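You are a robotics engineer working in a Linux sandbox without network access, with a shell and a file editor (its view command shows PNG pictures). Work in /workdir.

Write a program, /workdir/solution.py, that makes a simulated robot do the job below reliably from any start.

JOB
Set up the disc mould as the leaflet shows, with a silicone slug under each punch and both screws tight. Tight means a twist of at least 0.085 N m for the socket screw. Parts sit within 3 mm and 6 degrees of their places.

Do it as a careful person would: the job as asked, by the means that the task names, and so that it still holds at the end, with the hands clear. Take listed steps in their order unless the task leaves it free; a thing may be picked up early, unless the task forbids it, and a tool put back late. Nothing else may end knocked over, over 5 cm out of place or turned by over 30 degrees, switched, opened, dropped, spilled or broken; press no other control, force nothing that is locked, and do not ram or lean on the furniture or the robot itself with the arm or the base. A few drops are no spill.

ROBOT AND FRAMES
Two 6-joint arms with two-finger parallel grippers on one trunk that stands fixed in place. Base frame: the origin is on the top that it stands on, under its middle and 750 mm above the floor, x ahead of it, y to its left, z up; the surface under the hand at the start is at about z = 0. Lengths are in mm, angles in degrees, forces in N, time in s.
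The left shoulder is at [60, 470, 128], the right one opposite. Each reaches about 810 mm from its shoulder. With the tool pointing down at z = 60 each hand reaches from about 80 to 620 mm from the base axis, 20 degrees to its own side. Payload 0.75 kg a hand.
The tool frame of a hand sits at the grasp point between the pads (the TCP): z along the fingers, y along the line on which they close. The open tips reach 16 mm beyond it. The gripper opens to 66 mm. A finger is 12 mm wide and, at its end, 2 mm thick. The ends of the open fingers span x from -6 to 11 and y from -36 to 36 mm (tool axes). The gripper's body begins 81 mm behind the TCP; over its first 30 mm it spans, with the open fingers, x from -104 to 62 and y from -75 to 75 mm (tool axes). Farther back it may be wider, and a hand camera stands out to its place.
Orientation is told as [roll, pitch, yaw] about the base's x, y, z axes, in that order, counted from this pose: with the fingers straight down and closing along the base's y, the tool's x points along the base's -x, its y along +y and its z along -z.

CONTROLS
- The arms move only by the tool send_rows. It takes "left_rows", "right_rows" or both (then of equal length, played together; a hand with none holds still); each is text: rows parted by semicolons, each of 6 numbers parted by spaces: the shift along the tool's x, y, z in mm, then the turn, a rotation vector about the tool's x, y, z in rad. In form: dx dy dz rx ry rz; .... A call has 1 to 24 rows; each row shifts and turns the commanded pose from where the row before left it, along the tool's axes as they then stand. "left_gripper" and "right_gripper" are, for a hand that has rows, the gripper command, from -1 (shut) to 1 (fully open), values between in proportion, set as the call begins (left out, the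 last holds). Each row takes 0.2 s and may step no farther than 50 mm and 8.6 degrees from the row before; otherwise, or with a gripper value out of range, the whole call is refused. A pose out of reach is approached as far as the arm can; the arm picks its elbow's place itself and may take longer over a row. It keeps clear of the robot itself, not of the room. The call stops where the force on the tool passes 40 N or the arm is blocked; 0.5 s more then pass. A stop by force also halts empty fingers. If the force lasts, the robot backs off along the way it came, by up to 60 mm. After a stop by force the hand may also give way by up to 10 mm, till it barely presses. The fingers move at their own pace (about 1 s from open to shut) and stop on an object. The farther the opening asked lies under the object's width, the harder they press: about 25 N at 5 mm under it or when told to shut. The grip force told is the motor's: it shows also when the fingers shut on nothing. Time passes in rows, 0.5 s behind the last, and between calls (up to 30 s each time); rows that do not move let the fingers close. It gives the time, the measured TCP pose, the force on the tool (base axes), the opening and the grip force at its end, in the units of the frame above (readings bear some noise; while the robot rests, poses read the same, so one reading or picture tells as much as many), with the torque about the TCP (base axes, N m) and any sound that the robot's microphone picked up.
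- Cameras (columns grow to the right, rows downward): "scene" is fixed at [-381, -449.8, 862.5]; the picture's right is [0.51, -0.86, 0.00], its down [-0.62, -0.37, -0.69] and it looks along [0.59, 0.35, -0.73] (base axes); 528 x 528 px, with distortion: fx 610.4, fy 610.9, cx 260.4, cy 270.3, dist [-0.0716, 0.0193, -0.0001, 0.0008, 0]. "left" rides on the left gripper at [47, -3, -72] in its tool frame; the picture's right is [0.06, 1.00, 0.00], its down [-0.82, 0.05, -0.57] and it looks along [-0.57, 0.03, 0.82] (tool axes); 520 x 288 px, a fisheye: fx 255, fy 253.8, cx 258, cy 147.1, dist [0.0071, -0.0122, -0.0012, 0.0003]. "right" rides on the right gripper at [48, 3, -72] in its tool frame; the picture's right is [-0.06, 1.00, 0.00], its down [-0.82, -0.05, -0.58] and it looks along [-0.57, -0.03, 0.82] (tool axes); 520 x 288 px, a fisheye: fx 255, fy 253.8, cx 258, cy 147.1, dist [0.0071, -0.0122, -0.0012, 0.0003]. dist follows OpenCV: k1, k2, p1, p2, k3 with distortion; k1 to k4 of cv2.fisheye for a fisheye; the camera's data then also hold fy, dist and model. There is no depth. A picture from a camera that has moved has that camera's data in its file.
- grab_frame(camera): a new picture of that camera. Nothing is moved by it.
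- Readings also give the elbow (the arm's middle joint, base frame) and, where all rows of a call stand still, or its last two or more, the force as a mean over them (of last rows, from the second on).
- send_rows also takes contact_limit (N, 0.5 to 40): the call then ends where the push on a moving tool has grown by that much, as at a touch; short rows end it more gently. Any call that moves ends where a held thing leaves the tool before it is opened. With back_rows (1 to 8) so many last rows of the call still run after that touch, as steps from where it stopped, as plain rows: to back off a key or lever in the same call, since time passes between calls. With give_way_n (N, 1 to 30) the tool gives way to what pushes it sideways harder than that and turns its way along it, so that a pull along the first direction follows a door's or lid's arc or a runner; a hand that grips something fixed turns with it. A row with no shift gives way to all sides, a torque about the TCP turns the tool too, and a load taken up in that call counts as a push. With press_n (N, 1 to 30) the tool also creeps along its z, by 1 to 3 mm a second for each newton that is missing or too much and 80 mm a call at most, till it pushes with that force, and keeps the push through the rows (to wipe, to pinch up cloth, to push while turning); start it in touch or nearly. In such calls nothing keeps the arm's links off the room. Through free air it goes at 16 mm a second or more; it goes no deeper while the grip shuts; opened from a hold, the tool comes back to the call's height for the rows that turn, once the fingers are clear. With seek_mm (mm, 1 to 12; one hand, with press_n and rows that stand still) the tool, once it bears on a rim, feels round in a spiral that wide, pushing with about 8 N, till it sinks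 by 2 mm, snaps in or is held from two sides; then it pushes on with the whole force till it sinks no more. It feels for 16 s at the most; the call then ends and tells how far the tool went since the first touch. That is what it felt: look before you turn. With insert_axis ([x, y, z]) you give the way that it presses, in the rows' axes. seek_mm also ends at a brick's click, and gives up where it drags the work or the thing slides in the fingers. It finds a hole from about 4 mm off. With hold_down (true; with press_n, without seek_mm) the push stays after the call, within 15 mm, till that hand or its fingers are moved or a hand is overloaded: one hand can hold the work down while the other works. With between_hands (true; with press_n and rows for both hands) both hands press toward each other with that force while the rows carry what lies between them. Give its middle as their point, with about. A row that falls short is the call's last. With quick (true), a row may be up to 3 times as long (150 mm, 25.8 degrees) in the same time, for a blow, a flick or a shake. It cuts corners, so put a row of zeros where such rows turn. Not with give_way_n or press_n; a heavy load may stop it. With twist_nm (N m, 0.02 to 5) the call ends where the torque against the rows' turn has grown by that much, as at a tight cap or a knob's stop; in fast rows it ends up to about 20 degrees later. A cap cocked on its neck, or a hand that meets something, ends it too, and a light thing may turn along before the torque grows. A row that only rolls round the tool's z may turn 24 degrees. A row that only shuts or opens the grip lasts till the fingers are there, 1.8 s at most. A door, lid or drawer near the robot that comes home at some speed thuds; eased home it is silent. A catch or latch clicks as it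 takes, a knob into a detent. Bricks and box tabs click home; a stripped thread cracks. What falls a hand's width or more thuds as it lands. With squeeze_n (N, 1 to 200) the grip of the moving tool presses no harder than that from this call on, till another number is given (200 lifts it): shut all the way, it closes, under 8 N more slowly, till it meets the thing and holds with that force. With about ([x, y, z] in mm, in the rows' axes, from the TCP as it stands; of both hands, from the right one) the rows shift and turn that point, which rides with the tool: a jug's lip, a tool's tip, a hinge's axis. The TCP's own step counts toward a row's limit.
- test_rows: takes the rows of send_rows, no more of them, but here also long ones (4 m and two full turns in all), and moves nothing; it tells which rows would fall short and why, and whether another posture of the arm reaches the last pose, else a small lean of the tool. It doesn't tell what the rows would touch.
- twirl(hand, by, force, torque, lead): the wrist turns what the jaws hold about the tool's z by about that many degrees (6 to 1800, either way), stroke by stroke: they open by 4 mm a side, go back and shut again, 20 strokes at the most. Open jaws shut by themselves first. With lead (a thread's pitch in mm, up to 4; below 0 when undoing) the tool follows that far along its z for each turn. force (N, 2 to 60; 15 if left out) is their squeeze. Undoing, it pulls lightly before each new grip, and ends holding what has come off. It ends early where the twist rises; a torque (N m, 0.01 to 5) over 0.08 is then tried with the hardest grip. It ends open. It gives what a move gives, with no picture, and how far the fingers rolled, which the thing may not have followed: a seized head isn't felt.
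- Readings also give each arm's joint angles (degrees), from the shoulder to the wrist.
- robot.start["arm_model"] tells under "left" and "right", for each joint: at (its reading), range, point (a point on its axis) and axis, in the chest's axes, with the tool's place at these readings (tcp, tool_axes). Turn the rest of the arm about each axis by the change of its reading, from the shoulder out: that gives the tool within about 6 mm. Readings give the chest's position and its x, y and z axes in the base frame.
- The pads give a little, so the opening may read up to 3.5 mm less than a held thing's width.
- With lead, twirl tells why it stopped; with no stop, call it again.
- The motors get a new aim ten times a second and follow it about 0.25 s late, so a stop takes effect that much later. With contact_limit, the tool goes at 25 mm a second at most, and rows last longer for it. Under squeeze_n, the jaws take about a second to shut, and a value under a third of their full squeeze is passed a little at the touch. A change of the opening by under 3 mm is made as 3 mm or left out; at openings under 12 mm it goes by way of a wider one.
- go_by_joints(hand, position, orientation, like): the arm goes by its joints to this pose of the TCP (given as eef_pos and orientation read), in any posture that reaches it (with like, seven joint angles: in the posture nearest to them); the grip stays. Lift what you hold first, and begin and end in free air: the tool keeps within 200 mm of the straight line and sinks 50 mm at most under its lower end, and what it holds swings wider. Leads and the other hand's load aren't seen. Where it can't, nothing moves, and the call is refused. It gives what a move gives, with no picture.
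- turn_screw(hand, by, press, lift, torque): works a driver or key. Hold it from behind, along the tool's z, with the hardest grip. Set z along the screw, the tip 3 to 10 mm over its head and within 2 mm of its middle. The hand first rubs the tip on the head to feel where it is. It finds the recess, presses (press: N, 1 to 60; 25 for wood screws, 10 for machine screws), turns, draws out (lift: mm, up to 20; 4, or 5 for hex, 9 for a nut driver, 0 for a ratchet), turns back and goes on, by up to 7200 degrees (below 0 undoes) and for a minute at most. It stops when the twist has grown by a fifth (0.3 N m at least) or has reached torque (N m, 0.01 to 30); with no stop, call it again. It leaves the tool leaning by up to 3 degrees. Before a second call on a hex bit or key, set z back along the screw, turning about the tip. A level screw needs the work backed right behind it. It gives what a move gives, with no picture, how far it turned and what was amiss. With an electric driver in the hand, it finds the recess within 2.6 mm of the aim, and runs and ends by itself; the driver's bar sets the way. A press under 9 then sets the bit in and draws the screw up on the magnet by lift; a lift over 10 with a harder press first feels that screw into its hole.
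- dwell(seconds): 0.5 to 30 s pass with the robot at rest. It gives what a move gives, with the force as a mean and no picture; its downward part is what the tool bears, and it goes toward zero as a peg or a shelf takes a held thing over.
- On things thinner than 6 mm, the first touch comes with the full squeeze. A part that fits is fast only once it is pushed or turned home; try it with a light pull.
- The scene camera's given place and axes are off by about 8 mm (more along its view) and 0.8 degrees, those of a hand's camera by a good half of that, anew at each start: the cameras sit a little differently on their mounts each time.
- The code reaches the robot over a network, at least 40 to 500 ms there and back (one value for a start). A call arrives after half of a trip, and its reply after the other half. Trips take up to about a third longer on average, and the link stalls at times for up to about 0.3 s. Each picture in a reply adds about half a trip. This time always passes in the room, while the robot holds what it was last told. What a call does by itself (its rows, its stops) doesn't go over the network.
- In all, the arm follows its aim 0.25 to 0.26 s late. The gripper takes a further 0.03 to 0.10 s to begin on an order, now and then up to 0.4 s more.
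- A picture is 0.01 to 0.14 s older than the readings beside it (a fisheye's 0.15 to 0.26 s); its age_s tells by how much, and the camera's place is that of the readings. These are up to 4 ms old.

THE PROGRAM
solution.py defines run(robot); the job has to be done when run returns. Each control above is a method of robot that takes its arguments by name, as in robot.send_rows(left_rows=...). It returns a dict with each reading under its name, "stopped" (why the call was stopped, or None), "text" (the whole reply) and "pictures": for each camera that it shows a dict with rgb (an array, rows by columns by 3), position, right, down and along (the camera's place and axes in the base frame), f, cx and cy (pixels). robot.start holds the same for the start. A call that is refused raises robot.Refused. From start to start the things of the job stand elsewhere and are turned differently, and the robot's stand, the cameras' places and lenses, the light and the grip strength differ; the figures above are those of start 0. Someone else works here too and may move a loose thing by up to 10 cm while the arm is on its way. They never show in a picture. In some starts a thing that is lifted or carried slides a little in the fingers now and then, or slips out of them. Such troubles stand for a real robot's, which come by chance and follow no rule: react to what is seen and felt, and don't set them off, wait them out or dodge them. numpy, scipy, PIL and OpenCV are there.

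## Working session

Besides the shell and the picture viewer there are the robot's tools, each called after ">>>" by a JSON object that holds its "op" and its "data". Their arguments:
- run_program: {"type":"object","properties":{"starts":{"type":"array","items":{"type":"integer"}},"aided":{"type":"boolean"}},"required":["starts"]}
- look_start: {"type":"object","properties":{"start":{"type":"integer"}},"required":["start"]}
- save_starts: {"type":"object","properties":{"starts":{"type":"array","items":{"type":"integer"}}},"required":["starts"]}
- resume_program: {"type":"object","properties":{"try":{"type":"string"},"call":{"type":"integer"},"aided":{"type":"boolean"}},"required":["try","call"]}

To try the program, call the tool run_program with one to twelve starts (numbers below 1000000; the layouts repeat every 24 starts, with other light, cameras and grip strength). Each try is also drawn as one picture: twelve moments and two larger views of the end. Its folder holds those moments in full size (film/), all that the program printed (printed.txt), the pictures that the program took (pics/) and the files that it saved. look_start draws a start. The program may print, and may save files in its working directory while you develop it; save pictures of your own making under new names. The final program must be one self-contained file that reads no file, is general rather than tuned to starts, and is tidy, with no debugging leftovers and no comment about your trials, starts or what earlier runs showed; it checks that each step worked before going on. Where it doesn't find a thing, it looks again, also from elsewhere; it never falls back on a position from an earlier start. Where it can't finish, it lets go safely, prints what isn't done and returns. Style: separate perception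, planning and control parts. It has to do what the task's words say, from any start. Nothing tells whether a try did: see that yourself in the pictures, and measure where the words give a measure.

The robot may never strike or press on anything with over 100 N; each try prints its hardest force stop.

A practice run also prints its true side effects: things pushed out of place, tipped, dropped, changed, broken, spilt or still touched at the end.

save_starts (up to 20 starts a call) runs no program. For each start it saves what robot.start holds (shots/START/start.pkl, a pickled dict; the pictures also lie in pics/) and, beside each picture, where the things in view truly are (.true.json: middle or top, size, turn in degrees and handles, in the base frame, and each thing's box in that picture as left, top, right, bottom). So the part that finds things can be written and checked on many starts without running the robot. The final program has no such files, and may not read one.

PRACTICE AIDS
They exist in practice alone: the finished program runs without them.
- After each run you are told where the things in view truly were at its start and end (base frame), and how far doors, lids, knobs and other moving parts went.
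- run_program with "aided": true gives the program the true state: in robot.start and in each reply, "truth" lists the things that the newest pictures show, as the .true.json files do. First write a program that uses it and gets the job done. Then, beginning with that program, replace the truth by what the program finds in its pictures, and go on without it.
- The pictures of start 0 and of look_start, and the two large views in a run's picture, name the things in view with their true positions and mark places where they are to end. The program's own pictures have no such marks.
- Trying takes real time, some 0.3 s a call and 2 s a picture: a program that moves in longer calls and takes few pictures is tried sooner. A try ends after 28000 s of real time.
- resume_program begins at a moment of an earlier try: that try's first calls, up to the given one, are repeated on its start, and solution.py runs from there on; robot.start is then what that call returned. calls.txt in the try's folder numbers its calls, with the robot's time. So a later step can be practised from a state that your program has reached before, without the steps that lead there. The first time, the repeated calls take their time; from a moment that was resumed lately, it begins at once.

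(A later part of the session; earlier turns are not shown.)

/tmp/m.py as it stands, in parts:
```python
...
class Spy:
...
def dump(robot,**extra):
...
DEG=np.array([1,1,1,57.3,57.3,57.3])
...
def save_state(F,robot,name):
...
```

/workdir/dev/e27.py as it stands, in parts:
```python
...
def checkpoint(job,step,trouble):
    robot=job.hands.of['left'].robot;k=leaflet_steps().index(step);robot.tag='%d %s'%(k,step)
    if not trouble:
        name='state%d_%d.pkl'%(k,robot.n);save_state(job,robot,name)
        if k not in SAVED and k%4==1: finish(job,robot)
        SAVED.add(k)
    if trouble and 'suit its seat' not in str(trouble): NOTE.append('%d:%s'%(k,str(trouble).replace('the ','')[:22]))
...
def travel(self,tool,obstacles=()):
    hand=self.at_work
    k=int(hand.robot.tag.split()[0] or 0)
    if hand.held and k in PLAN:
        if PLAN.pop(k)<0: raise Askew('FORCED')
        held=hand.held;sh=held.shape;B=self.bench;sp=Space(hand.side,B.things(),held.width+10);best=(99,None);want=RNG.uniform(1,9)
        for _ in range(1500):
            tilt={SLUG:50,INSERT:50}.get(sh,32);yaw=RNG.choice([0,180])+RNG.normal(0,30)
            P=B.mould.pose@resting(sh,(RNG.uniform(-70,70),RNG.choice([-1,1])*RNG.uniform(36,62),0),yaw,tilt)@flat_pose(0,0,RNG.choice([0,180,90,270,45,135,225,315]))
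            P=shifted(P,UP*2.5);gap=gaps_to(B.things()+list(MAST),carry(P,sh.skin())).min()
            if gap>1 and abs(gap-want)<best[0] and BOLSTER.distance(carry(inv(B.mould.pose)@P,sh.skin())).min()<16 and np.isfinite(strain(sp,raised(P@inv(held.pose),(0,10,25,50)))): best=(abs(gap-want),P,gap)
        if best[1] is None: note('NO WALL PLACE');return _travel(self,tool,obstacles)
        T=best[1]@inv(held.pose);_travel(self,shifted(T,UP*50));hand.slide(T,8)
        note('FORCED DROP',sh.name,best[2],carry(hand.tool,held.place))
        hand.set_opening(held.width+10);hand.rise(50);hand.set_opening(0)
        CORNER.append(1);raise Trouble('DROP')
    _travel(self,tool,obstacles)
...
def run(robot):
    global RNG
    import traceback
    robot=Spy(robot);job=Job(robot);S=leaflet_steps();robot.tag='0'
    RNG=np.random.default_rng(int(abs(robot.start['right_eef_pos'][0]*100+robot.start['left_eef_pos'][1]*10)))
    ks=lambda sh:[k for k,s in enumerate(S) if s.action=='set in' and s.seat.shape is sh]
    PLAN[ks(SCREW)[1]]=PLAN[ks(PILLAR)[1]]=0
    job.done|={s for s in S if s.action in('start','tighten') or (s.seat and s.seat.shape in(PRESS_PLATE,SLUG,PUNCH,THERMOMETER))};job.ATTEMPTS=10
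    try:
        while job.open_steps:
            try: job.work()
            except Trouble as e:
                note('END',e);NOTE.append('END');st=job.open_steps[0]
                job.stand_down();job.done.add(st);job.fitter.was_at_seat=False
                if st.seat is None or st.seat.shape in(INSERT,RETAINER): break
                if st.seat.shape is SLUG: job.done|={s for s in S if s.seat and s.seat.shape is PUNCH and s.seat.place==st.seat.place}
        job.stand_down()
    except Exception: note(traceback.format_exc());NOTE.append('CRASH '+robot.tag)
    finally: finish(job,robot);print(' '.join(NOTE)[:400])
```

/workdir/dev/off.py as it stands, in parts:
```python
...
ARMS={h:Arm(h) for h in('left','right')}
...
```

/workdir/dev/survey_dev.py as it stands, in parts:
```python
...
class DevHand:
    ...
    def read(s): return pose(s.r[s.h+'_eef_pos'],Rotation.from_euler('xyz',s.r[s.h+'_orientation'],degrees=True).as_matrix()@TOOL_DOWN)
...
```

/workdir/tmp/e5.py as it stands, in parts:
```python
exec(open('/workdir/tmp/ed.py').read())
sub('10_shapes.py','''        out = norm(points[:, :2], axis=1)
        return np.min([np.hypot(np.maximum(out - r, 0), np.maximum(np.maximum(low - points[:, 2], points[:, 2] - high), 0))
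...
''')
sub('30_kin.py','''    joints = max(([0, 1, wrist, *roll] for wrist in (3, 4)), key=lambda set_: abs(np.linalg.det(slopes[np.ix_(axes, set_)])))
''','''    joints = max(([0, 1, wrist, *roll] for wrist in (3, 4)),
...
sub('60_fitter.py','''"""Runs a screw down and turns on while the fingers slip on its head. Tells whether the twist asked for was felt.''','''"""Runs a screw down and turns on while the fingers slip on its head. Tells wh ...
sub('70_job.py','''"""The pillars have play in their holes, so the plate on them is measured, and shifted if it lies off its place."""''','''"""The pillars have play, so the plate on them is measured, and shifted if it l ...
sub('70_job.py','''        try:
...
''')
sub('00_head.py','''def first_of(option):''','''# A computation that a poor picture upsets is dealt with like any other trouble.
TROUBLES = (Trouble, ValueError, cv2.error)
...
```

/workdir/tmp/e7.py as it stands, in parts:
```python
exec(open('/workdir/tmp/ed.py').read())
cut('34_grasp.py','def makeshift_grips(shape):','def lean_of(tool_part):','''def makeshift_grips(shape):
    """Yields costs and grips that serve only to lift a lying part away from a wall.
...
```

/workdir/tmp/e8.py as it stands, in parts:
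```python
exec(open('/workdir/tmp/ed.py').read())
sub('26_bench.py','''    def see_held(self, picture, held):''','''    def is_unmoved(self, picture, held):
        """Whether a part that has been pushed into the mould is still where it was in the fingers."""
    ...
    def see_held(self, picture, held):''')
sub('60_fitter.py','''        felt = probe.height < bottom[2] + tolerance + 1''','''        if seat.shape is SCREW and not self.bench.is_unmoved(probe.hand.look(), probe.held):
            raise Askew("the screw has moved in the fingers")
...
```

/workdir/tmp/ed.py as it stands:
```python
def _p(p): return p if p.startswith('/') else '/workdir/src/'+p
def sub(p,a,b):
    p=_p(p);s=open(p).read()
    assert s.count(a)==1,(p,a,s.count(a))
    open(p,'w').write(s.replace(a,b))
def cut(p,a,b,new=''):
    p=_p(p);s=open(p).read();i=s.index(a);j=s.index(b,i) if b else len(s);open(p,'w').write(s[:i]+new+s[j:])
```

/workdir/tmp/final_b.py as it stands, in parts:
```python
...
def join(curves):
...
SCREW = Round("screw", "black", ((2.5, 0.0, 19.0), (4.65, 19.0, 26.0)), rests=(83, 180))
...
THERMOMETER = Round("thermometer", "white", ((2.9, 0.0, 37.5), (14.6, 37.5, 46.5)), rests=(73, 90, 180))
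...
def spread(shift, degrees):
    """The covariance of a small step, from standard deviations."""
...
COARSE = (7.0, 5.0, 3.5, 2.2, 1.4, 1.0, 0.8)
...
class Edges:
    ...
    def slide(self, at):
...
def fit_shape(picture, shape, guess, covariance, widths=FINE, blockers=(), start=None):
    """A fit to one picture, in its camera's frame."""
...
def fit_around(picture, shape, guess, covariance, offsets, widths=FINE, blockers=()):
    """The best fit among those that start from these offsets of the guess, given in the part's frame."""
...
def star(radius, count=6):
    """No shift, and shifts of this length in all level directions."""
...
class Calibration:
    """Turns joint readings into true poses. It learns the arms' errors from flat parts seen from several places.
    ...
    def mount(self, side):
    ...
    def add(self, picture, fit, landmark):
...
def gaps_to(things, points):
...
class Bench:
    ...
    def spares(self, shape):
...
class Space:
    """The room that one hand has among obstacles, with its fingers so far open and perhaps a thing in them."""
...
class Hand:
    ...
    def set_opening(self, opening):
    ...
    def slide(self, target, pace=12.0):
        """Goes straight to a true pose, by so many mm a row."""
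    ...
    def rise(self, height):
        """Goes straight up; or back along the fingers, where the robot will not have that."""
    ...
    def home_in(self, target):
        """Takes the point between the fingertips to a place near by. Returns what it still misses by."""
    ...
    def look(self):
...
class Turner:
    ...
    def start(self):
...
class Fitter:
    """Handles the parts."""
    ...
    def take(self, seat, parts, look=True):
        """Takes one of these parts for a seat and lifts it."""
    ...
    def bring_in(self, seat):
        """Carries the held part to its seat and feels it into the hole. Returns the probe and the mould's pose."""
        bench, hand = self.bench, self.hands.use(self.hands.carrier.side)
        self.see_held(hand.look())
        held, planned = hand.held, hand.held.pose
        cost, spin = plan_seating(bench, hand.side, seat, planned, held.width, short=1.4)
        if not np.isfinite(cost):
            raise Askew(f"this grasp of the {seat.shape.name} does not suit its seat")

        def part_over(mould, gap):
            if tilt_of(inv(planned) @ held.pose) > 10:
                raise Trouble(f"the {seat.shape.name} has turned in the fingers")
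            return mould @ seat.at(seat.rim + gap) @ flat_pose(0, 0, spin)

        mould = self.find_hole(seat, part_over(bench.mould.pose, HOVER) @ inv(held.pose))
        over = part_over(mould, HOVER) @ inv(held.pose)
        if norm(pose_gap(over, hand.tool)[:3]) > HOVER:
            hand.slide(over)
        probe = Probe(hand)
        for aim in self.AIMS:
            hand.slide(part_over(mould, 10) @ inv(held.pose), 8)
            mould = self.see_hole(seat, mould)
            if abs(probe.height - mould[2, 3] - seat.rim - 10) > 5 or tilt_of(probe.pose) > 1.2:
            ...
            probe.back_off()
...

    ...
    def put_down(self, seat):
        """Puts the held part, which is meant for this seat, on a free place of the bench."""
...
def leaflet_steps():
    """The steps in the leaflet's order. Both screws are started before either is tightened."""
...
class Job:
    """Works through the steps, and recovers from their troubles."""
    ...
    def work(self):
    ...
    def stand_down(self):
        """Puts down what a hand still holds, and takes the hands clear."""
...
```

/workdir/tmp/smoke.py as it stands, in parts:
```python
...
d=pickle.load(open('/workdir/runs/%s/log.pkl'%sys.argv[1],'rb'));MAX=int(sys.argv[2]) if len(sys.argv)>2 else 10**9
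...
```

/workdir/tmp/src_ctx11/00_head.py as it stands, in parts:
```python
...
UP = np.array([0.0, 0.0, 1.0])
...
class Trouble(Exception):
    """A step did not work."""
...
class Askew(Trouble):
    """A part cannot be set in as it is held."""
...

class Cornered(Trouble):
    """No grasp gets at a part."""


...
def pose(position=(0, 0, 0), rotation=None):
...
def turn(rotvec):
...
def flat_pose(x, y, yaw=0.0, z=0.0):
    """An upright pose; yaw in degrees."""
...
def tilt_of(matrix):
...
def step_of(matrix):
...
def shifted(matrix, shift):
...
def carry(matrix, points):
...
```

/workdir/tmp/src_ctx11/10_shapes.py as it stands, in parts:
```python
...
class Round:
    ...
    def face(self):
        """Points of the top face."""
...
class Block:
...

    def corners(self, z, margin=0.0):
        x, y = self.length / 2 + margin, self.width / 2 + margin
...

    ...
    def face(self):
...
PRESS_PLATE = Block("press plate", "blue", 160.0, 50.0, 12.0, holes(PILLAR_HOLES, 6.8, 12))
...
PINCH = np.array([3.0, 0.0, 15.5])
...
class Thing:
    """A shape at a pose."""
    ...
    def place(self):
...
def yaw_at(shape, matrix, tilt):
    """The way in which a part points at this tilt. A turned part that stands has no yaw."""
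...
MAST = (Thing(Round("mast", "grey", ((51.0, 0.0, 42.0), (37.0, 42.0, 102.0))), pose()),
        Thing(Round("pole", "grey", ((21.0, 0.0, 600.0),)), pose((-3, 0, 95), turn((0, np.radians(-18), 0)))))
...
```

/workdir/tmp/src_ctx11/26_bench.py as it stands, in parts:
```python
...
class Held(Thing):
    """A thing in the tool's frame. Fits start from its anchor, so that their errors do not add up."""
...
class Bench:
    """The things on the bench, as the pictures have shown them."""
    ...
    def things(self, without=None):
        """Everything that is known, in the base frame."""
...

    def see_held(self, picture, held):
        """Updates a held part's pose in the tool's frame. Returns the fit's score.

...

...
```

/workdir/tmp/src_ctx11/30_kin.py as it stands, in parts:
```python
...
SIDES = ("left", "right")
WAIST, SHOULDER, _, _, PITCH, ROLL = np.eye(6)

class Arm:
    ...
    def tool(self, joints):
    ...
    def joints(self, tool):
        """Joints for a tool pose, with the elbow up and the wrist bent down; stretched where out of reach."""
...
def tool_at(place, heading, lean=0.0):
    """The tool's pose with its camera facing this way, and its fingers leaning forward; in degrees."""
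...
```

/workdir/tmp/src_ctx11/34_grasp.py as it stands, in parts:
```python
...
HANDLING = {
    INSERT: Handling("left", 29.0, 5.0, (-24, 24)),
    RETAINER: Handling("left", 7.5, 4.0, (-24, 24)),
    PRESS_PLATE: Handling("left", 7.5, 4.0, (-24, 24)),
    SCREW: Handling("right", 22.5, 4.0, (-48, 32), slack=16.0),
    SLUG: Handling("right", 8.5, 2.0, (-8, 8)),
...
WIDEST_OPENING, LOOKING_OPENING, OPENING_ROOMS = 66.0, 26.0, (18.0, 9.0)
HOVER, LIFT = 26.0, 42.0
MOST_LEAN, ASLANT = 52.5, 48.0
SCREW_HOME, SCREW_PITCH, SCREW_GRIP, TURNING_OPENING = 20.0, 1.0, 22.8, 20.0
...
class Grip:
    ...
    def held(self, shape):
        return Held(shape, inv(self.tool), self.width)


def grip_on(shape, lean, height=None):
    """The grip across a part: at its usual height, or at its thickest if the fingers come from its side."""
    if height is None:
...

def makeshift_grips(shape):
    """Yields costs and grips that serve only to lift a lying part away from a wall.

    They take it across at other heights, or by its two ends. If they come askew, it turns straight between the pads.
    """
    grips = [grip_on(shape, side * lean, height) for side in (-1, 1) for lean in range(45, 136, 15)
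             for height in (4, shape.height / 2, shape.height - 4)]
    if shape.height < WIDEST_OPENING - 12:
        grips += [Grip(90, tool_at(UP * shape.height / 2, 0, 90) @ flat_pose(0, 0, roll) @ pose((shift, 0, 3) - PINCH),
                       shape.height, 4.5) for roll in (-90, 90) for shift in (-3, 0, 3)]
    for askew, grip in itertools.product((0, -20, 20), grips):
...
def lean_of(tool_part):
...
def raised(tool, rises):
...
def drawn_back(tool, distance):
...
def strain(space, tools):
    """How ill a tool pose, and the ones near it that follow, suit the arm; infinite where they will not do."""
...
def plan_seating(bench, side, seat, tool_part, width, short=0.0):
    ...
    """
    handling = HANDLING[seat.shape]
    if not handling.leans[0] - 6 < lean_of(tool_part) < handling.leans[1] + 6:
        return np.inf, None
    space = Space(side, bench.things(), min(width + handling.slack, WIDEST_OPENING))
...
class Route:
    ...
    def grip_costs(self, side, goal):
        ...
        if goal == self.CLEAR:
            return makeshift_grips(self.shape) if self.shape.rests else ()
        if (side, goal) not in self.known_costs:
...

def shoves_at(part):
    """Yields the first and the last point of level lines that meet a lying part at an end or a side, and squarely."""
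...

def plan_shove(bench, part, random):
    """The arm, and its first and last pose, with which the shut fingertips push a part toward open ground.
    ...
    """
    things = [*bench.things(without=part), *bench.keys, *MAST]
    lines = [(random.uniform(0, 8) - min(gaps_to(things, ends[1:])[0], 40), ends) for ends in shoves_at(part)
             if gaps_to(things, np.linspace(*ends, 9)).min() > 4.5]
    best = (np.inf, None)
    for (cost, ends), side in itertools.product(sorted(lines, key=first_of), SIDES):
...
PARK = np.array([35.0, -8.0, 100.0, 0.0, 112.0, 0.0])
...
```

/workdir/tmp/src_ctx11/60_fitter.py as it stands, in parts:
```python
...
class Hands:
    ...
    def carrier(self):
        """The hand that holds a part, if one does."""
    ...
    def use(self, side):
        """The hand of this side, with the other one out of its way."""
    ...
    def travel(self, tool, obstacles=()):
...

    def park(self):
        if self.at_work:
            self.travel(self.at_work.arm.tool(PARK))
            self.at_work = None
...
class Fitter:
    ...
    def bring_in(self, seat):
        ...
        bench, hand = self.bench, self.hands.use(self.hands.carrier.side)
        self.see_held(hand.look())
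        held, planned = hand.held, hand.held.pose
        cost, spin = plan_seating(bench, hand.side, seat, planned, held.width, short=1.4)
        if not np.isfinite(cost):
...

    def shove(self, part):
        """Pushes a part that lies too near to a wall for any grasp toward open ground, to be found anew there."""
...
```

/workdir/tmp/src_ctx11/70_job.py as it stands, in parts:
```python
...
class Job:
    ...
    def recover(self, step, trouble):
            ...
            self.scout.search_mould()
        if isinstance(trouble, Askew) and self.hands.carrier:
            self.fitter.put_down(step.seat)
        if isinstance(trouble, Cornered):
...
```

```bash
cd /workdir; python - <<'E'
exec(open('/workdir/tmp/ed.py').read())
sub('00_head.py','''class Cornered(Trouble):''','''class Overturned(Askew):
    """A plate is held upside down."""


class Cornered(Trouble):''')
sub('10_shapes.py','''    def corners(self, z, margin=0.0):''','''    def mirrored(self):
        """What it looks like upside down."""
        return replace(self, holes=tuple((x, -y, radius) for x, y, radius in self.holes))

    def corners(self, z, margin=0.0):''')
sub('26_bench.py','''    def see_held(self, picture, held):''','''    def see_offered(self, picture, plate):
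        """Where a picture shows a plate that the other hand holds out; None if it is not near its place."""
        camera = self.calibration.camera(picture)
        fit = fit_around(picture, plate.shape, inv(camera) @ plate.pose, spread(7, 2), star(8), COARSE)
        note('  offered %.2f %.2f' % (fit.score, fit.seen), step_of(inv(plate.pose) @ camera @ fit.pose) * DEG)  #DEV
        return camera @ fit.pose if fit.score > 0.65 and fit.seen > 0.3 else None

    def is_overturned(self, picture, held):
        """Whether a held plate shows its holes mirrored."""
        guess = inv(self.calibration.mount(picture.side)) @ held.pose
        plain, mirrored = (fit_shape(picture, shape, guess, spread(1, 0.5)).support
                           for shape in (held.shape, held.shape.mirrored()))
        note('  face %.0f %.0f' % (plain, mirrored))  #DEV
        return mirrored > plain + 6

    def see_held(self, picture, held):''')
sub('30_kin.py','''WAIST, SHOULDER''','''OTHER_SIDE = dict(zip(SIDES, SIDES[::-1]))
WAIST, SHOULDER''')
sub('34_grasp.py','''        return Held(shape, inv(self.tool), self.width)
''','''        return Held(shape, inv(self.tool), self.width)

    def off_middle(self, shift):
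        return replace(self, tool=shifted(self.tool, (shift, 0, 0)))
''')
cut('34_grasp.py','def makeshift_grips','    grips = [grip_on(shape, side','''def makeshift_grips(shape):
    """Yields costs and grips that serve only to lift a lying part away from a wall.

    They take it across at other places, or by its two ends. If they come askew, it turns straight between the pads.
    """
    if isinstance(shape, Block):
        for lean, shift in itertools.product((0, -20, 20, -40, 40), (-20, 20, -MOST_OFF_MIDDLE, MOST_OFF_MIDDLE)):
            yield abs(lean) / 12, grip_on(shape, lean).off_middle(shift)
        return
''')
sub('34_grasp.py','MOST_LEAN, ASLANT = 52.5, 48.0','MOST_LEAN, ASLANT, MOST_OFF_MIDDLE = 52.5, 48.0, 40.0')
sub('34_grasp.py','return makeshift_grips(self.shape) if self.shape.rests else ()','return makeshift_grips(self.shape)')
sub('34_grasp.py','''    handling = HANDLING[seat.shape]
    if not handling.leans[0] - 6 < lean_of(tool_part) < handling.leans[1] + 6:
''','''    handling, off_middle = HANDLING[seat.shape], norm(carry(inv(tool_part), PINCH)[:2])
    if not handling.leans[0] - 6 < lean_of(tool_part) < handling.leans[1] + 6 or off_middle > 16:
''')
cut('34_grasp.py','def shoves_at','def plan_shove','''def plan_handover(bench, side, held):
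    """How a plate that is held upside down is offered to the other hand, which takes it from its far face.

    Returns the offering tool's pose, the plate's pose in that tool's frame, and the other hand's grip.
    """
    shape, held_at = held.shape, carry(inv(held.pose), PINCH)[0]
    tool_plate = held.pose @ pose(UP * shape.height, turn((np.pi, 0, 0)))
    grips = [grip_on(shape, lean).off_middle(held_at + apart) for lean in range(-40, 41, 20) for apart in (-28, 28)
             if abs(held_at + apart) < MOST_OFF_MIDDLE]
    giving, best = Space(side, bench.things(), held.width, held), (np.inf, None)
    for x, z, lean in itertools.product((200, 240, 280), range(250, 451, 40), (50, 65, 80)):
        offer = tool_at((x, 0, z), 90 * giving.arm.sign, lean) @ pose(-PINCH)
        taking = Space(OTHER_SIDE[side], [*bench.things(), Thing(shape, offer @ tool_plate)], WIDEST_OPENING)
        postures, gaps = giving.postures([offer])
        for grip in grips if gaps.min() > 25 else ():
            more, gaps = taking.postures([drawn_back(offer @ tool_plate @ grip.tool, back) for back in (0, STAND_OFF)])
            if gaps.min() > 3:
                cost = z / 100 + abs(grip.lean) / 40 + 40 / min(map(giving.arm.margin, [*postures, *more]))
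                best = min(best, (cost, (offer, tool_plate, grip)), key=first_of)
    if best[1] is None:
        raise Askew(f"the {shape.name} cannot be handed over as it is held")
    return best[1]


def shoves_at(part):
    """Yields level lines that meet a lying part at an end or a side, and squarely.

    Each is told by the fingertips' first and last point, and by the point to which the part gets ahead of them.
    """
    shape, yaw = part.shape, yaw_at(part.shape, part.pose, 90)
    if isinstance(shape, Block):
        radius, lengths = shape.height / 2, (40, 80, 120)
        meetings = [((-sign * shape.length / 2, y, radius), 90 - 90 * sign, 0.8 * shape.length)
                    for sign in (-1, 1) for y in (-15, 0, 15)]
        meetings += [((x, -sign * shape.width / 2, radius), 90 * sign, shape.width)
                     for sign in (-1, 1) for x in (-60, 0, 60)]
    else:
        radius, lengths = shape.radius, (25, 50)
        meetings = [(UP * height, way, 0) for height in (3, shape.height / 2, shape.height - 3) for way in (-90, 90)]
        meetings += [(UP * 3, 0, 0), (UP * (shape.height - 3), 180, 0)]
    for point, way, ahead in meetings:
        point = carry(part.pose, point)
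        for slant, aside, length in itertools.product((0, -12, 12, -25, 25), (0, -3, 3), lengths):
            frame = flat_pose(*point[:2], yaw + way + slant, max(point[2] - radius, 0) + 2.5)
            yield carry(frame, [(along, aside, 0) for along in (-radius - 9, length, length + ahead)])


''')
sub('34_grasp.py','''    things = [*bench.things(without=part), *bench.keys, *MAST]
    lines = [(random.uniform(0, 8) - min(gaps_to(things, ends[1:])[0], 40), ends) for ends in shoves_at(part)
             if gaps_to(things, np.linspace(*ends, 9)).min() > 4.5]
''','''    things, room = [*bench.things(without=part), *bench.keys, *MAST], 60 if isinstance(part.shape, Block) else 40
    lines = [(random.uniform(0, 8) - min(gaps_to(things, [front])[0], room), (first, last))
             for first, last, front in shoves_at(part) if gaps_to(things, np.linspace(first, front, 20)).min() > 4.5]
''')
sub('34_grasp.py','HOVER, LIFT = 26.0, 42.0','HOVER, LIFT, STAND_OFF = 26.0, 42.0, 55.0')
sub('60_fitter.py','''        self.see_held(hand.look())
        held, planned = hand.held, hand.held.pose
''','''        picture, held = hand.look(), hand.held
        self.see_held(picture)
        if isinstance(seat.shape, Block) and bench.is_overturned(picture, held):
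            raise Overturned(f"the {seat.shape.name} is upside down")
        planned = held.pose
''')
sub('60_fitter.py','''    def shove(self, part):''','''    def turn_over(self):
        """Passes a plate that is held upside down to the other hand, which takes it from its far face."""
        hands = self.hands
        giver = hands.use(hands.carrier.side)
        taker = hands.of[OTHER_SIDE[giver.side]]
        offer, tool_plate, grip = plan_handover(self.bench, giver.side, giver.held)
        note(' handover', giver.side, carry(offer, PINCH), round(180 - tilt_of(offer)), grip.lean, grip.tool[:3, 3])  #DEV
        hands.travel(offer)
        plate = Thing(giver.held.shape, giver.tool @ tool_plate)
        try:
            hands.at_work = taker
            self.take_offered(plate, grip)
            giver.held = None
        finally:
            hands.at_work = giver if taker.held else taker
            hands.at_work.set_opening(WIDEST_OPENING)
            hands.at_work.slide(drawn_back(hands.at_work.tool, STAND_OFF), 8)
            hands.park([plate])
            hands.at_work = hands.carrier

    def take_offered(self, plate, grip):
        """Shuts the fingers on a plate that the other hand holds out."""
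        hand = self.hands.at_work
        hand.set_opening(WIDEST_OPENING)
        self.hands.travel(drawn_back(plate.pose @ grip.tool, STAND_OFF), [plate])
        for back in (22, 0):
            seen = self.bench.see_offered(hand.look(), plate)
            if seen is None:
                raise Trouble(f"the {plate.shape.name} is not where it is held out")
            plate.pose = seen
            hand.slide(drawn_back(seen @ grip.tool, back), 6)
        miss = hand.home_in(carry(seen @ grip.tool, PINCH))
        note('  taker', miss, step_of(inv(seen @ grip.tool) @ hand.tool) * DEG)  #DEV
        if miss > 3.5:
            raise Trouble(f"the fingers do not get to the {plate.shape.name}")
        hand.set_opening(0)
        if not hand.grips(grip.width):
            raise Trouble(f"the fingers have missed the {plate.shape.name}")
        hand.held = grip.held(plate.shape)

    def shove(self, part):''')
sub('60_fitter.py','''    def park(self):
        if self.at_work:
            self.travel(self.at_work.arm.tool(PARK))''','''    def park(self, obstacles=()):
        if self.at_work:
            self.travel(self.at_work.arm.tool(PARK), obstacles)''')
sub('70_job.py','''        if isinstance(trouble, Askew) and self.hands.carrier:
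''','''        if isinstance(trouble, Overturned) and self.hands.carrier:
            self.fitter.turn_over()
        elif isinstance(trouble, Askew) and self.hands.carrier:
''')
E
cat > tmp/ho.py <<'E'
exec(open('/workdir/dev/off.py').read())
def note(*a):pass
b=Bench(Calibration(ARMS))
for side in SIDES:
  for lean in (0,-24,24,-40,40):
    for sh in (0,40,-20):
        held=grip_on(PRESS_PLATE,lean).off_middle(sh).held(PRESS_PLATE);t=time.time()
        try:
            o,tp,g=plan_handover(b,side,held);T=o@tp@g.tool
            print(side,lean,sh,carry(o,PINCH),round(180-tilt_of(o)),round(180-tilt_of(T)),g.lean,ARMS[side].joints(o).round(),ARMS[OTHER_SIDE[side]].joints(T).round(),'%.1fs'%(time.time()-t))
        except Trouble as e: print(side,lean,sh,e)
E
python tmp/ho.py
```

```text
left 0 0 [280.   0. 330.] 65 75 -40 [ 51.  -1.  92.  54.  44. -63.] [ 49.  -4.  98.  71.  42. -78.] 0.5s
left 0 40 [280.   0. 370.] 65 75 -40 [ 51.  -1.  84.  48.  49. -55.] [ 52.  -1.  95.  72.  39. -79.] 0.2s
left 0 -20 [280.   0. 330.] 65 75 -40 [ 51.  -1.  92.  54.  44. -63.] [ 49.  -4.  98.  71.  42. -78.] 0.3s
left -24 0 [280.   0. 250.] 65 71 -20 [ 51.   1. 105.  70.  37. -84.] [ 51.   0. 105.  78.  37. -90.] 0.4s
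left -24 40 [280.   0. 250.] 65 51 -40 [ 51.   1. 105.  70.  37. -84.] [ 55.   5.  97.  43.  41. -59.] 0.2s
left -24 -20 [280.   0. 250.] 65 71 -20 [ 51.   1. 105.  70.  37. -84.] [ 51.   0. 105.  78.  37. -90.] 0.2s
left 24 0 [280.   0. 410.] 80 84 -40 [ 50.  -4.  90.  71.  42. -73.] [ 48.  -5.  90.  76.  43. -76.] 0.4s
left 24 40 [280.   0. 450.] 80 84 -40 [ 50.  -3.  81.  63.  46. -63.] [ 51.  -1.  87.  75.  40. -76.] 0.2s
left 24 -20 [280.   0. 410.] 80 84 -40 [ 50.  -4.  90.  71.  42. -73.] [ 48.  -5.  90.  76.  43. -76.] 0.2s
left -40 0 [280.   0. 250.] 65 55 -20 [ 51.   1. 105.  70.  37. -84.] [ 53.   3. 102.  52.  39. -68.] 0.4s
left -40 40 [280.   0. 250.] 65 55 -20 [ 51.   1. 105.  70.  37. -84.] [ 53.   3. 102.  52.  39. -68.] 0.2s
left -40 -20 [280.   0. 250.] 65 55 -20 [ 51.   1. 105.  70.  37. -84.] [ 54.   4.  91.  43.  45. -55.] 0.2s
left 40 0 the press plate cannot be handed over as it is held
left 40 40 the press plate cannot be handed over as it is held
left 40 -20 the press plate cannot be handed over as it is held
right 0 0 [280.   0. 330.] 65 75 -40 [ 51.  -1.  92.  54.  44. -63.] [ 49.  -4.  98.  71.  42. -78.] 0.4s
right 0 40 [280.   0. 370.] 65 75 -40 [ 51.  -1.  84.  48.  49. -55.] [ 52.  -1.  95.  72.  39. -79.] 0.2s
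right 0 -20 [280.   0. 330.] 65 75 -40 [ 51.  -1.  92.  54.  44. -63.] [ 49.  -4.  98.  71.  42. -78.] 0.2s
right -24 0 [280.   0. 250.] 65 71 -20 [ 51.   1. 105.  70.  37. -84.] [ 51.   0. 105.  78.  37. -90.] 0.4s
right -24 40 [280.   0. 250.] 65 51 -40 [ 51.   1. 105.  70.  37. -84.] [ 55.   5.  97.  43.  41. -59.] 0.2s
right -24 -20 [280.   0. 250.] 65 71 -20 [ 51.   1. 105.  70.  37. -84.] [ 51.   0. 105.  78.  37. -90.] 0.2s
right 24 0 [240.   0. 410.] 80 84 -40 [ 55.  -8.  95.  69.  37. -71.] [ 54. -10.  96.  74.  38. -74.] 0.4s
right 24 40 [280.   0. 450.] 80 84 -40 [ 50.  -3.  81.  63.  46. -63.] [ 51.  -1.  87.  75.  40. -76.] 0.2s
right 24 -20 [240.   0. 410.] 80 84 -40 [ 55.  -8.  95.  69.  37. -71.] [ 54. -10.  96.  74.  38. -74.] 0.2s
right -40 0 [280.   0. 250.] 65 55 -20 [ 51.   1. 105.  70.  37. -84.] [ 53.   3. 102.  52.  39. -68.] 0.4s
right -40 40 [280.   0. 250.] 65 55 -20 [ 51.   1. 105.  70.  37. -84.] [ 53.   3. 102.  52.  39. -68.] 0.2s
right -40 -20 [280.   0. 250.] 65 55 -20 [ 51.   1. 105.  70.  37. -84.] [ 54.   4.  91.  43.  45. -55.] 0.2s
right 40 0 the press plate cannot be handed over as it is held
right 40 40 the press plate cannot be handed over as it is held
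right 40 -20 the press plate cannot be handed over as it is held
```

```bash
cd /workdir; python - <<'E'
exec(open('/workdir/tmp/ed.py').read())
cut('34_grasp.py','    shape, held_at = held.shape, carry','    if best[1] is None:\n        raise Askew(f"the {shape.name} cannot be handed','''    shape, giving, best = held.shape, Space(side, bench.things(), held.width, held), (np.inf, None)
    for x, z, dip, spin in itertools.product((200, 240, 280), range(250, 451, 40), (50, 65, 80), (0, 180)):
        offer = tool_at((x, 0, z), 90 * giving.arm.sign, dip) @ pose(-PINCH)
        tool_plate = held.pose @ pose(UP * shape.height, turn((np.pi, 0, 0))) @ flat_pose(0, 0, spin)
        taking = Space(OTHER_SIDE[side], [*bench.things(), Thing(shape, offer @ tool_plate)], WIDEST_OPENING)
        postures, room = giving.postures([offer])
        for lean, shift in itertools.product(range(-36, 37, 18), carry(inv(tool_plate), PINCH)[0] + (-28, 28)):
            grip = grip_on(shape, lean).off_middle(shift)
            more, gaps = taking.postures([drawn_back(offer @ tool_plate @ grip.tool, back) for back in (0, STAND_OFF)])
            if room.min() > 25 and gaps.min() > 3 and abs(shift) < MOST_OFF_MIDDLE:
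                cost = z / 100 + abs(lean - 10) / 40 + 40 / min(map(giving.arm.margin, [*postures, *more]))
                best = min(best, (cost, (offer, tool_plate, grip)), key=first_of)
''')
E
python tmp/ho.py | head -15
```

```text
left 0 0 [280.   0. 410.] 80 82 18 [ 50.  -4.  90.  71.  42. -73.] [ 49.  -4.  87.  71.  43. 108.] 1.0s
left 0 40 [280.   0. 410.] 80 64 36 [ 50.  -4.  90.  71.  42. -73.] [ 52.   1.  81.  45.  50. 128.] 1.0s
left 0 -20 [280.   0. 410.] 80 82 18 [ 50.  -4.  90.  71.  42. -73.] [ 49.  -4.  87.  71.  43. 108.] 1.0s
left -24 0 [280.   0. 290.] 65 73 18 [ 51.  -1.  99.  61.  40. -73.] [ 51.  -2. 102.  75.  39.  95.] 1.0s
left -24 40 [280.   0. 250.] 65 55 36 [ 51.   1. 105.  70.  37. -84.] [ 53.   4. 102.  53.  38. 111.] 1.0s
left -24 -20 [280.   0. 290.] 65 73 18 [ 51.  -1.  99.  61.  40. -73.] [ 51.  -2. 102.  75.  39.  95.] 1.0s
left 24 0 [280.   0. 450.] 80 88 36 [ 50.  -3.  81.  63.  46. -63.] [ 48.  -5.  86.  78.  43. 105.] 1.0s
left 24 40 [280.   0. 450.] 80 88 36 [ 50.  -3.  81.  63.  46. -63.] [51. -1. 91. 86. 39. 93.] 1.0s
left 24 -20 [280.   0. 450.] 80 88 36 [ 50.  -3.  81.  63.  46. -63.] [ 48.  -5.  86.  78.  43. 105.] 1.0s
left -40 0 [280.   0. 250.] 65 57 18 [ 51.   1. 105.  70.  37. -84.] [ 54.   3.  94.  47.  43. 120.] 1.0s
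left -40 40 [280.   0. 250.] 65 57 18 [ 51.   1. 105.  70.  37. -84.] [ 52.   3. 105.  58.  37. 105.] 1.0s
left -40 -20 [280.   0. 250.] 65 57 18 [ 51.   1. 105.  70.  37. -84.] [ 54.   3.  94.  47.  43. 120.] 1.0s
left 40 0 the press plate cannot be handed over as it is held
left 40 40 the press plate cannot be handed over as it is held
left 40 -20 the press plate cannot be handed over as it is held
```

```bash
cd /workdir; python - <<'E'
exec(open('/workdir/tmp/ed.py').read())
sub('34_grasp.py','cost = z / 100 + abs(lean - 10) / 40','cost = z / 50 + abs(lean - 10) / 40')
E
python tmp/ho.py | head -9
cat > dev/e30.py <<'E'
# forced plate flips and drops (dev experiment). Screws are left out.
SAVED=set();PLAN={};RNG=None;NOTE=[]
def checkpoint(job,step,trouble):
    robot=job.hands.of['left'].robot;k=leaflet_steps().index(step);robot.tag='%d %s'%(k,step)
    if not trouble:
        save_state(job,robot,'state%d_%d.pkl'%(k,robot.n))
        if k not in SAVED and k%4==1: finish(job,robot)
        SAVED.add(k)
        if k==1 and 'flip' in PLAN:
            seat=PLAN.pop('flip');F=job.fitter
            try:
                F.take(seat,job.bench.spares(seat.shape));F.see_held(job.hands.at_work.look());F.turn_over();F.put_down(seat);NOTE.append('flipped')
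            except Trouble as e:
                note('PREFLIP',e);NOTE.append('PREFLIP %s'%e);job.stand_down()
    if trouble and 'suit its seat' not in str(trouble): NOTE.append('%d:%s'%(k,str(trouble).replace('the ','').replace(' plate','')[:26]))
def finish(job,robot): dump(robot,cal=(job.bench.calibration.errors,job.bench.calibration.mounts),B=job.bench.mould and job.bench.mould.pose)
_find=Fitter.find_hole
def find_hole(self,seat,over):
    hand=self.hands.at_work;k=int(hand.robot.tag.split()[0] or 0)
    if PLAN.get(k):
        PLAN[k]-=1;held=hand.held;B=self.bench;sp=Space(hand.side,B.things(),held.width+12,held)
        y=RNG.choice([-1,1])*RNG.uniform(32,72);x=RNG.uniform(-45,30);yaw=RNG.normal(0,7)
        for z,spin in itertools.product(range(35,130,5),(0,180)):
            T=B.mould.pose@flat_pose(x,y,yaw+spin,z)@inv(held.pose)
            if np.isfinite(strain(sp,raised(T,(0,10,25)))) and sp.postures([T])[1][0]>4: break
        else: note('NO DROP PLACE');return _find(self,seat,over)
        self.hands.travel(shifted(T,UP*25));hand.slide(T,8)
        note('FORCED DROP',held.shape.name,round(x),round(y),z)
        hand.set_opening(held.width+12);hand.rise(40);hand.set_opening(0)
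        raise Trouble('DROP')
    return _find(self,seat,over)
Fitter.find_hole=find_hole
def run(robot):
    global RNG
    import traceback
    robot=Spy(robot);job=Job(robot);S=leaflet_steps();robot.tag='0'
    RNG=np.random.default_rng(int(abs(robot.start['right_eef_pos'][0]*100+robot.start['left_eef_pos'][1]*10)))
    PLAN[4]=2;PLAN[19]=2;PLAN['flip']=S[RNG.choice([4,19])].seat
    job.done|={s for s in S if s.seat and s.seat.shape in(SCREW,THERMOMETER)};job.ATTEMPTS=16
    try:
        try: job.work()
        except Trouble as e: note('END',e);NOTE.append('END')
        job.stand_down()
    except Exception: note(traceback.format_exc());NOTE.append('CRASH '+robot.tag)
    finally: finish(job,robot);print(' '.join(NOTE)[:500])
E
./build.sh dev/e30.py; timeout 500 python tmp/smoke.py 037_start54 150 | tail -12; tail -20 /tmp/smoke/notes.txt | cut -c1-200
```

```text
left 0 0 [280.   0. 330.] 65 79 36 [ 51.  -1.  92.  54.  44. -63.] [ 49.  -4. 102.  82.  41.  91.] 1.0s
left 0 40 [280.   0. 370.] 80 64 36 [ 50.  -4.  98.  79.  41. -84.] [ 52.   0.  89.  51.  45. 121.] 0.9s
left 0 -20 [280.   0. 330.] 65 79 36 [ 51.  -1.  92.  54.  44. -63.] [ 49.  -4. 102.  82.  41.  91.] 0.9s
left -24 0 [280.   0. 250.] 65 55 36 [ 51.   1. 105.  70.  37. -84.] [ 53.   2.  94.  44.  45. 122.] 0.9s
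left -24 40 [280.   0. 250.] 65 55 36 [ 51.   1. 105.  70.  37. -84.] [ 53.   4. 102.  53.  38. 111.] 0.9s
left -24 -20 [280.   0. 250.] 65 55 36 [ 51.   1. 105.  70.  37. -84.] [ 53.   2.  94.  44.  45. 122.] 0.9s
left 24 0 [280.   0. 450.] 80 88 36 [ 50.  -3.  81.  63.  46. -63.] [ 48.  -5.  86.  78.  43. 105.] 1.0s
left 24 40 [280.   0. 450.] 80 88 36 [ 50.  -3.  81.  63.  46. -63.] [51. -1. 91. 86. 39. 93.] 1.0s
left 24 -20 [280.   0. 450.] 80 88 36 [ 50.  -3.  81.  63.  46. -63.] [ 48.  -5.  86.  78.  43. 105.] 1.0s
3254 solution.py
   0 == survey the bench 
  82 == set in the insert at (24.0, 0.0) 
PREFLIP the press plate is not where it is held out
calls 151 69 s
 115      sunk -1.2 lag 0.1 0.6
 120  take insert left 0 255 24.5 42.5 look [  8.65 182.51   0.  ] 0
 124   spare insert 0.77 1.00 [-1.12 -1.29  0.03 -0.24 -0.03 -0.  ]
 126   spare insert 0.75 1.00 [ 0.05 -0.22  0.15 -0.3  -0.05 -0.  ]
 129   shut 23.8 30 [-0.    0.01 -0.01]
 131   held 0.68 0.74 [-0.3   0.01 -0.59 -0.38 -0.83 -0.  ] slid 0.68 [-0.21 -0.02 -0.86 -0.61 -0.98  0.  ] 23.8 
 134   held 0.73 0.74 [-0.33  0.04 -0.41 -0.5  -0.65  0.  ] slid 0.73 [-0.25  0.03 -0.62 -0.6  -0.74  0.  ] 23.8 
 134   group bolster 0.88 0.27 [ 0.14 -0.02 -0.16 -0.01  0.04 -0.07]
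 134   target 0.88 0.27 [ 0.   -0.01 -0.  ]
 136   held 0.72 0.74 [-0.36  0.04 -0.34 -0.15 -0.7   0.  ] slid 0.73 [-0.31  0.03 -0.5  -0.19 -0.78  0.  ] 23.8 
 136   group bolster 0.86 0.26 [ 0.11 -0.07  0.19  0.01  0.02  0.02]
 136   target 0.86 0.26 [-0.  0. -0.]
 136   peck (0, 0) [-0.05 -1.6   9.47 -0.12  0.31 -0.02]
 137      gap 9.5 miss 0.3 down 3.0 lag -inf [-0.19  0.54  6.76] 0.6
 138      gap 6.8 miss 1.7 down 3.0 lag -0.0 [-0.68 -0.06  3.72] 0.6
 139      gap 3.7 miss 1.0 down 0.0 lag -0.0 [-0.2  -0.41  3.7 ] 0.6
 140      gap 3.7 miss 0.4 down 1.7 lag -0.0 [-0.26 -0.11  2.  ] 0.6
 141      gap 2.0 miss 0.4 down 1.7 lag -0.0 [-0.12  0.05  0.28] 0.6
 142      gap 0.3 miss 0.2 down 1.7 lag -0.0 [-0.18  0.36 -1.43] 0.6
 143      gap -1.4 miss 0.2 down 1.7 lag -0.0 [-0.24  0.67 -3.14] 0.6
```

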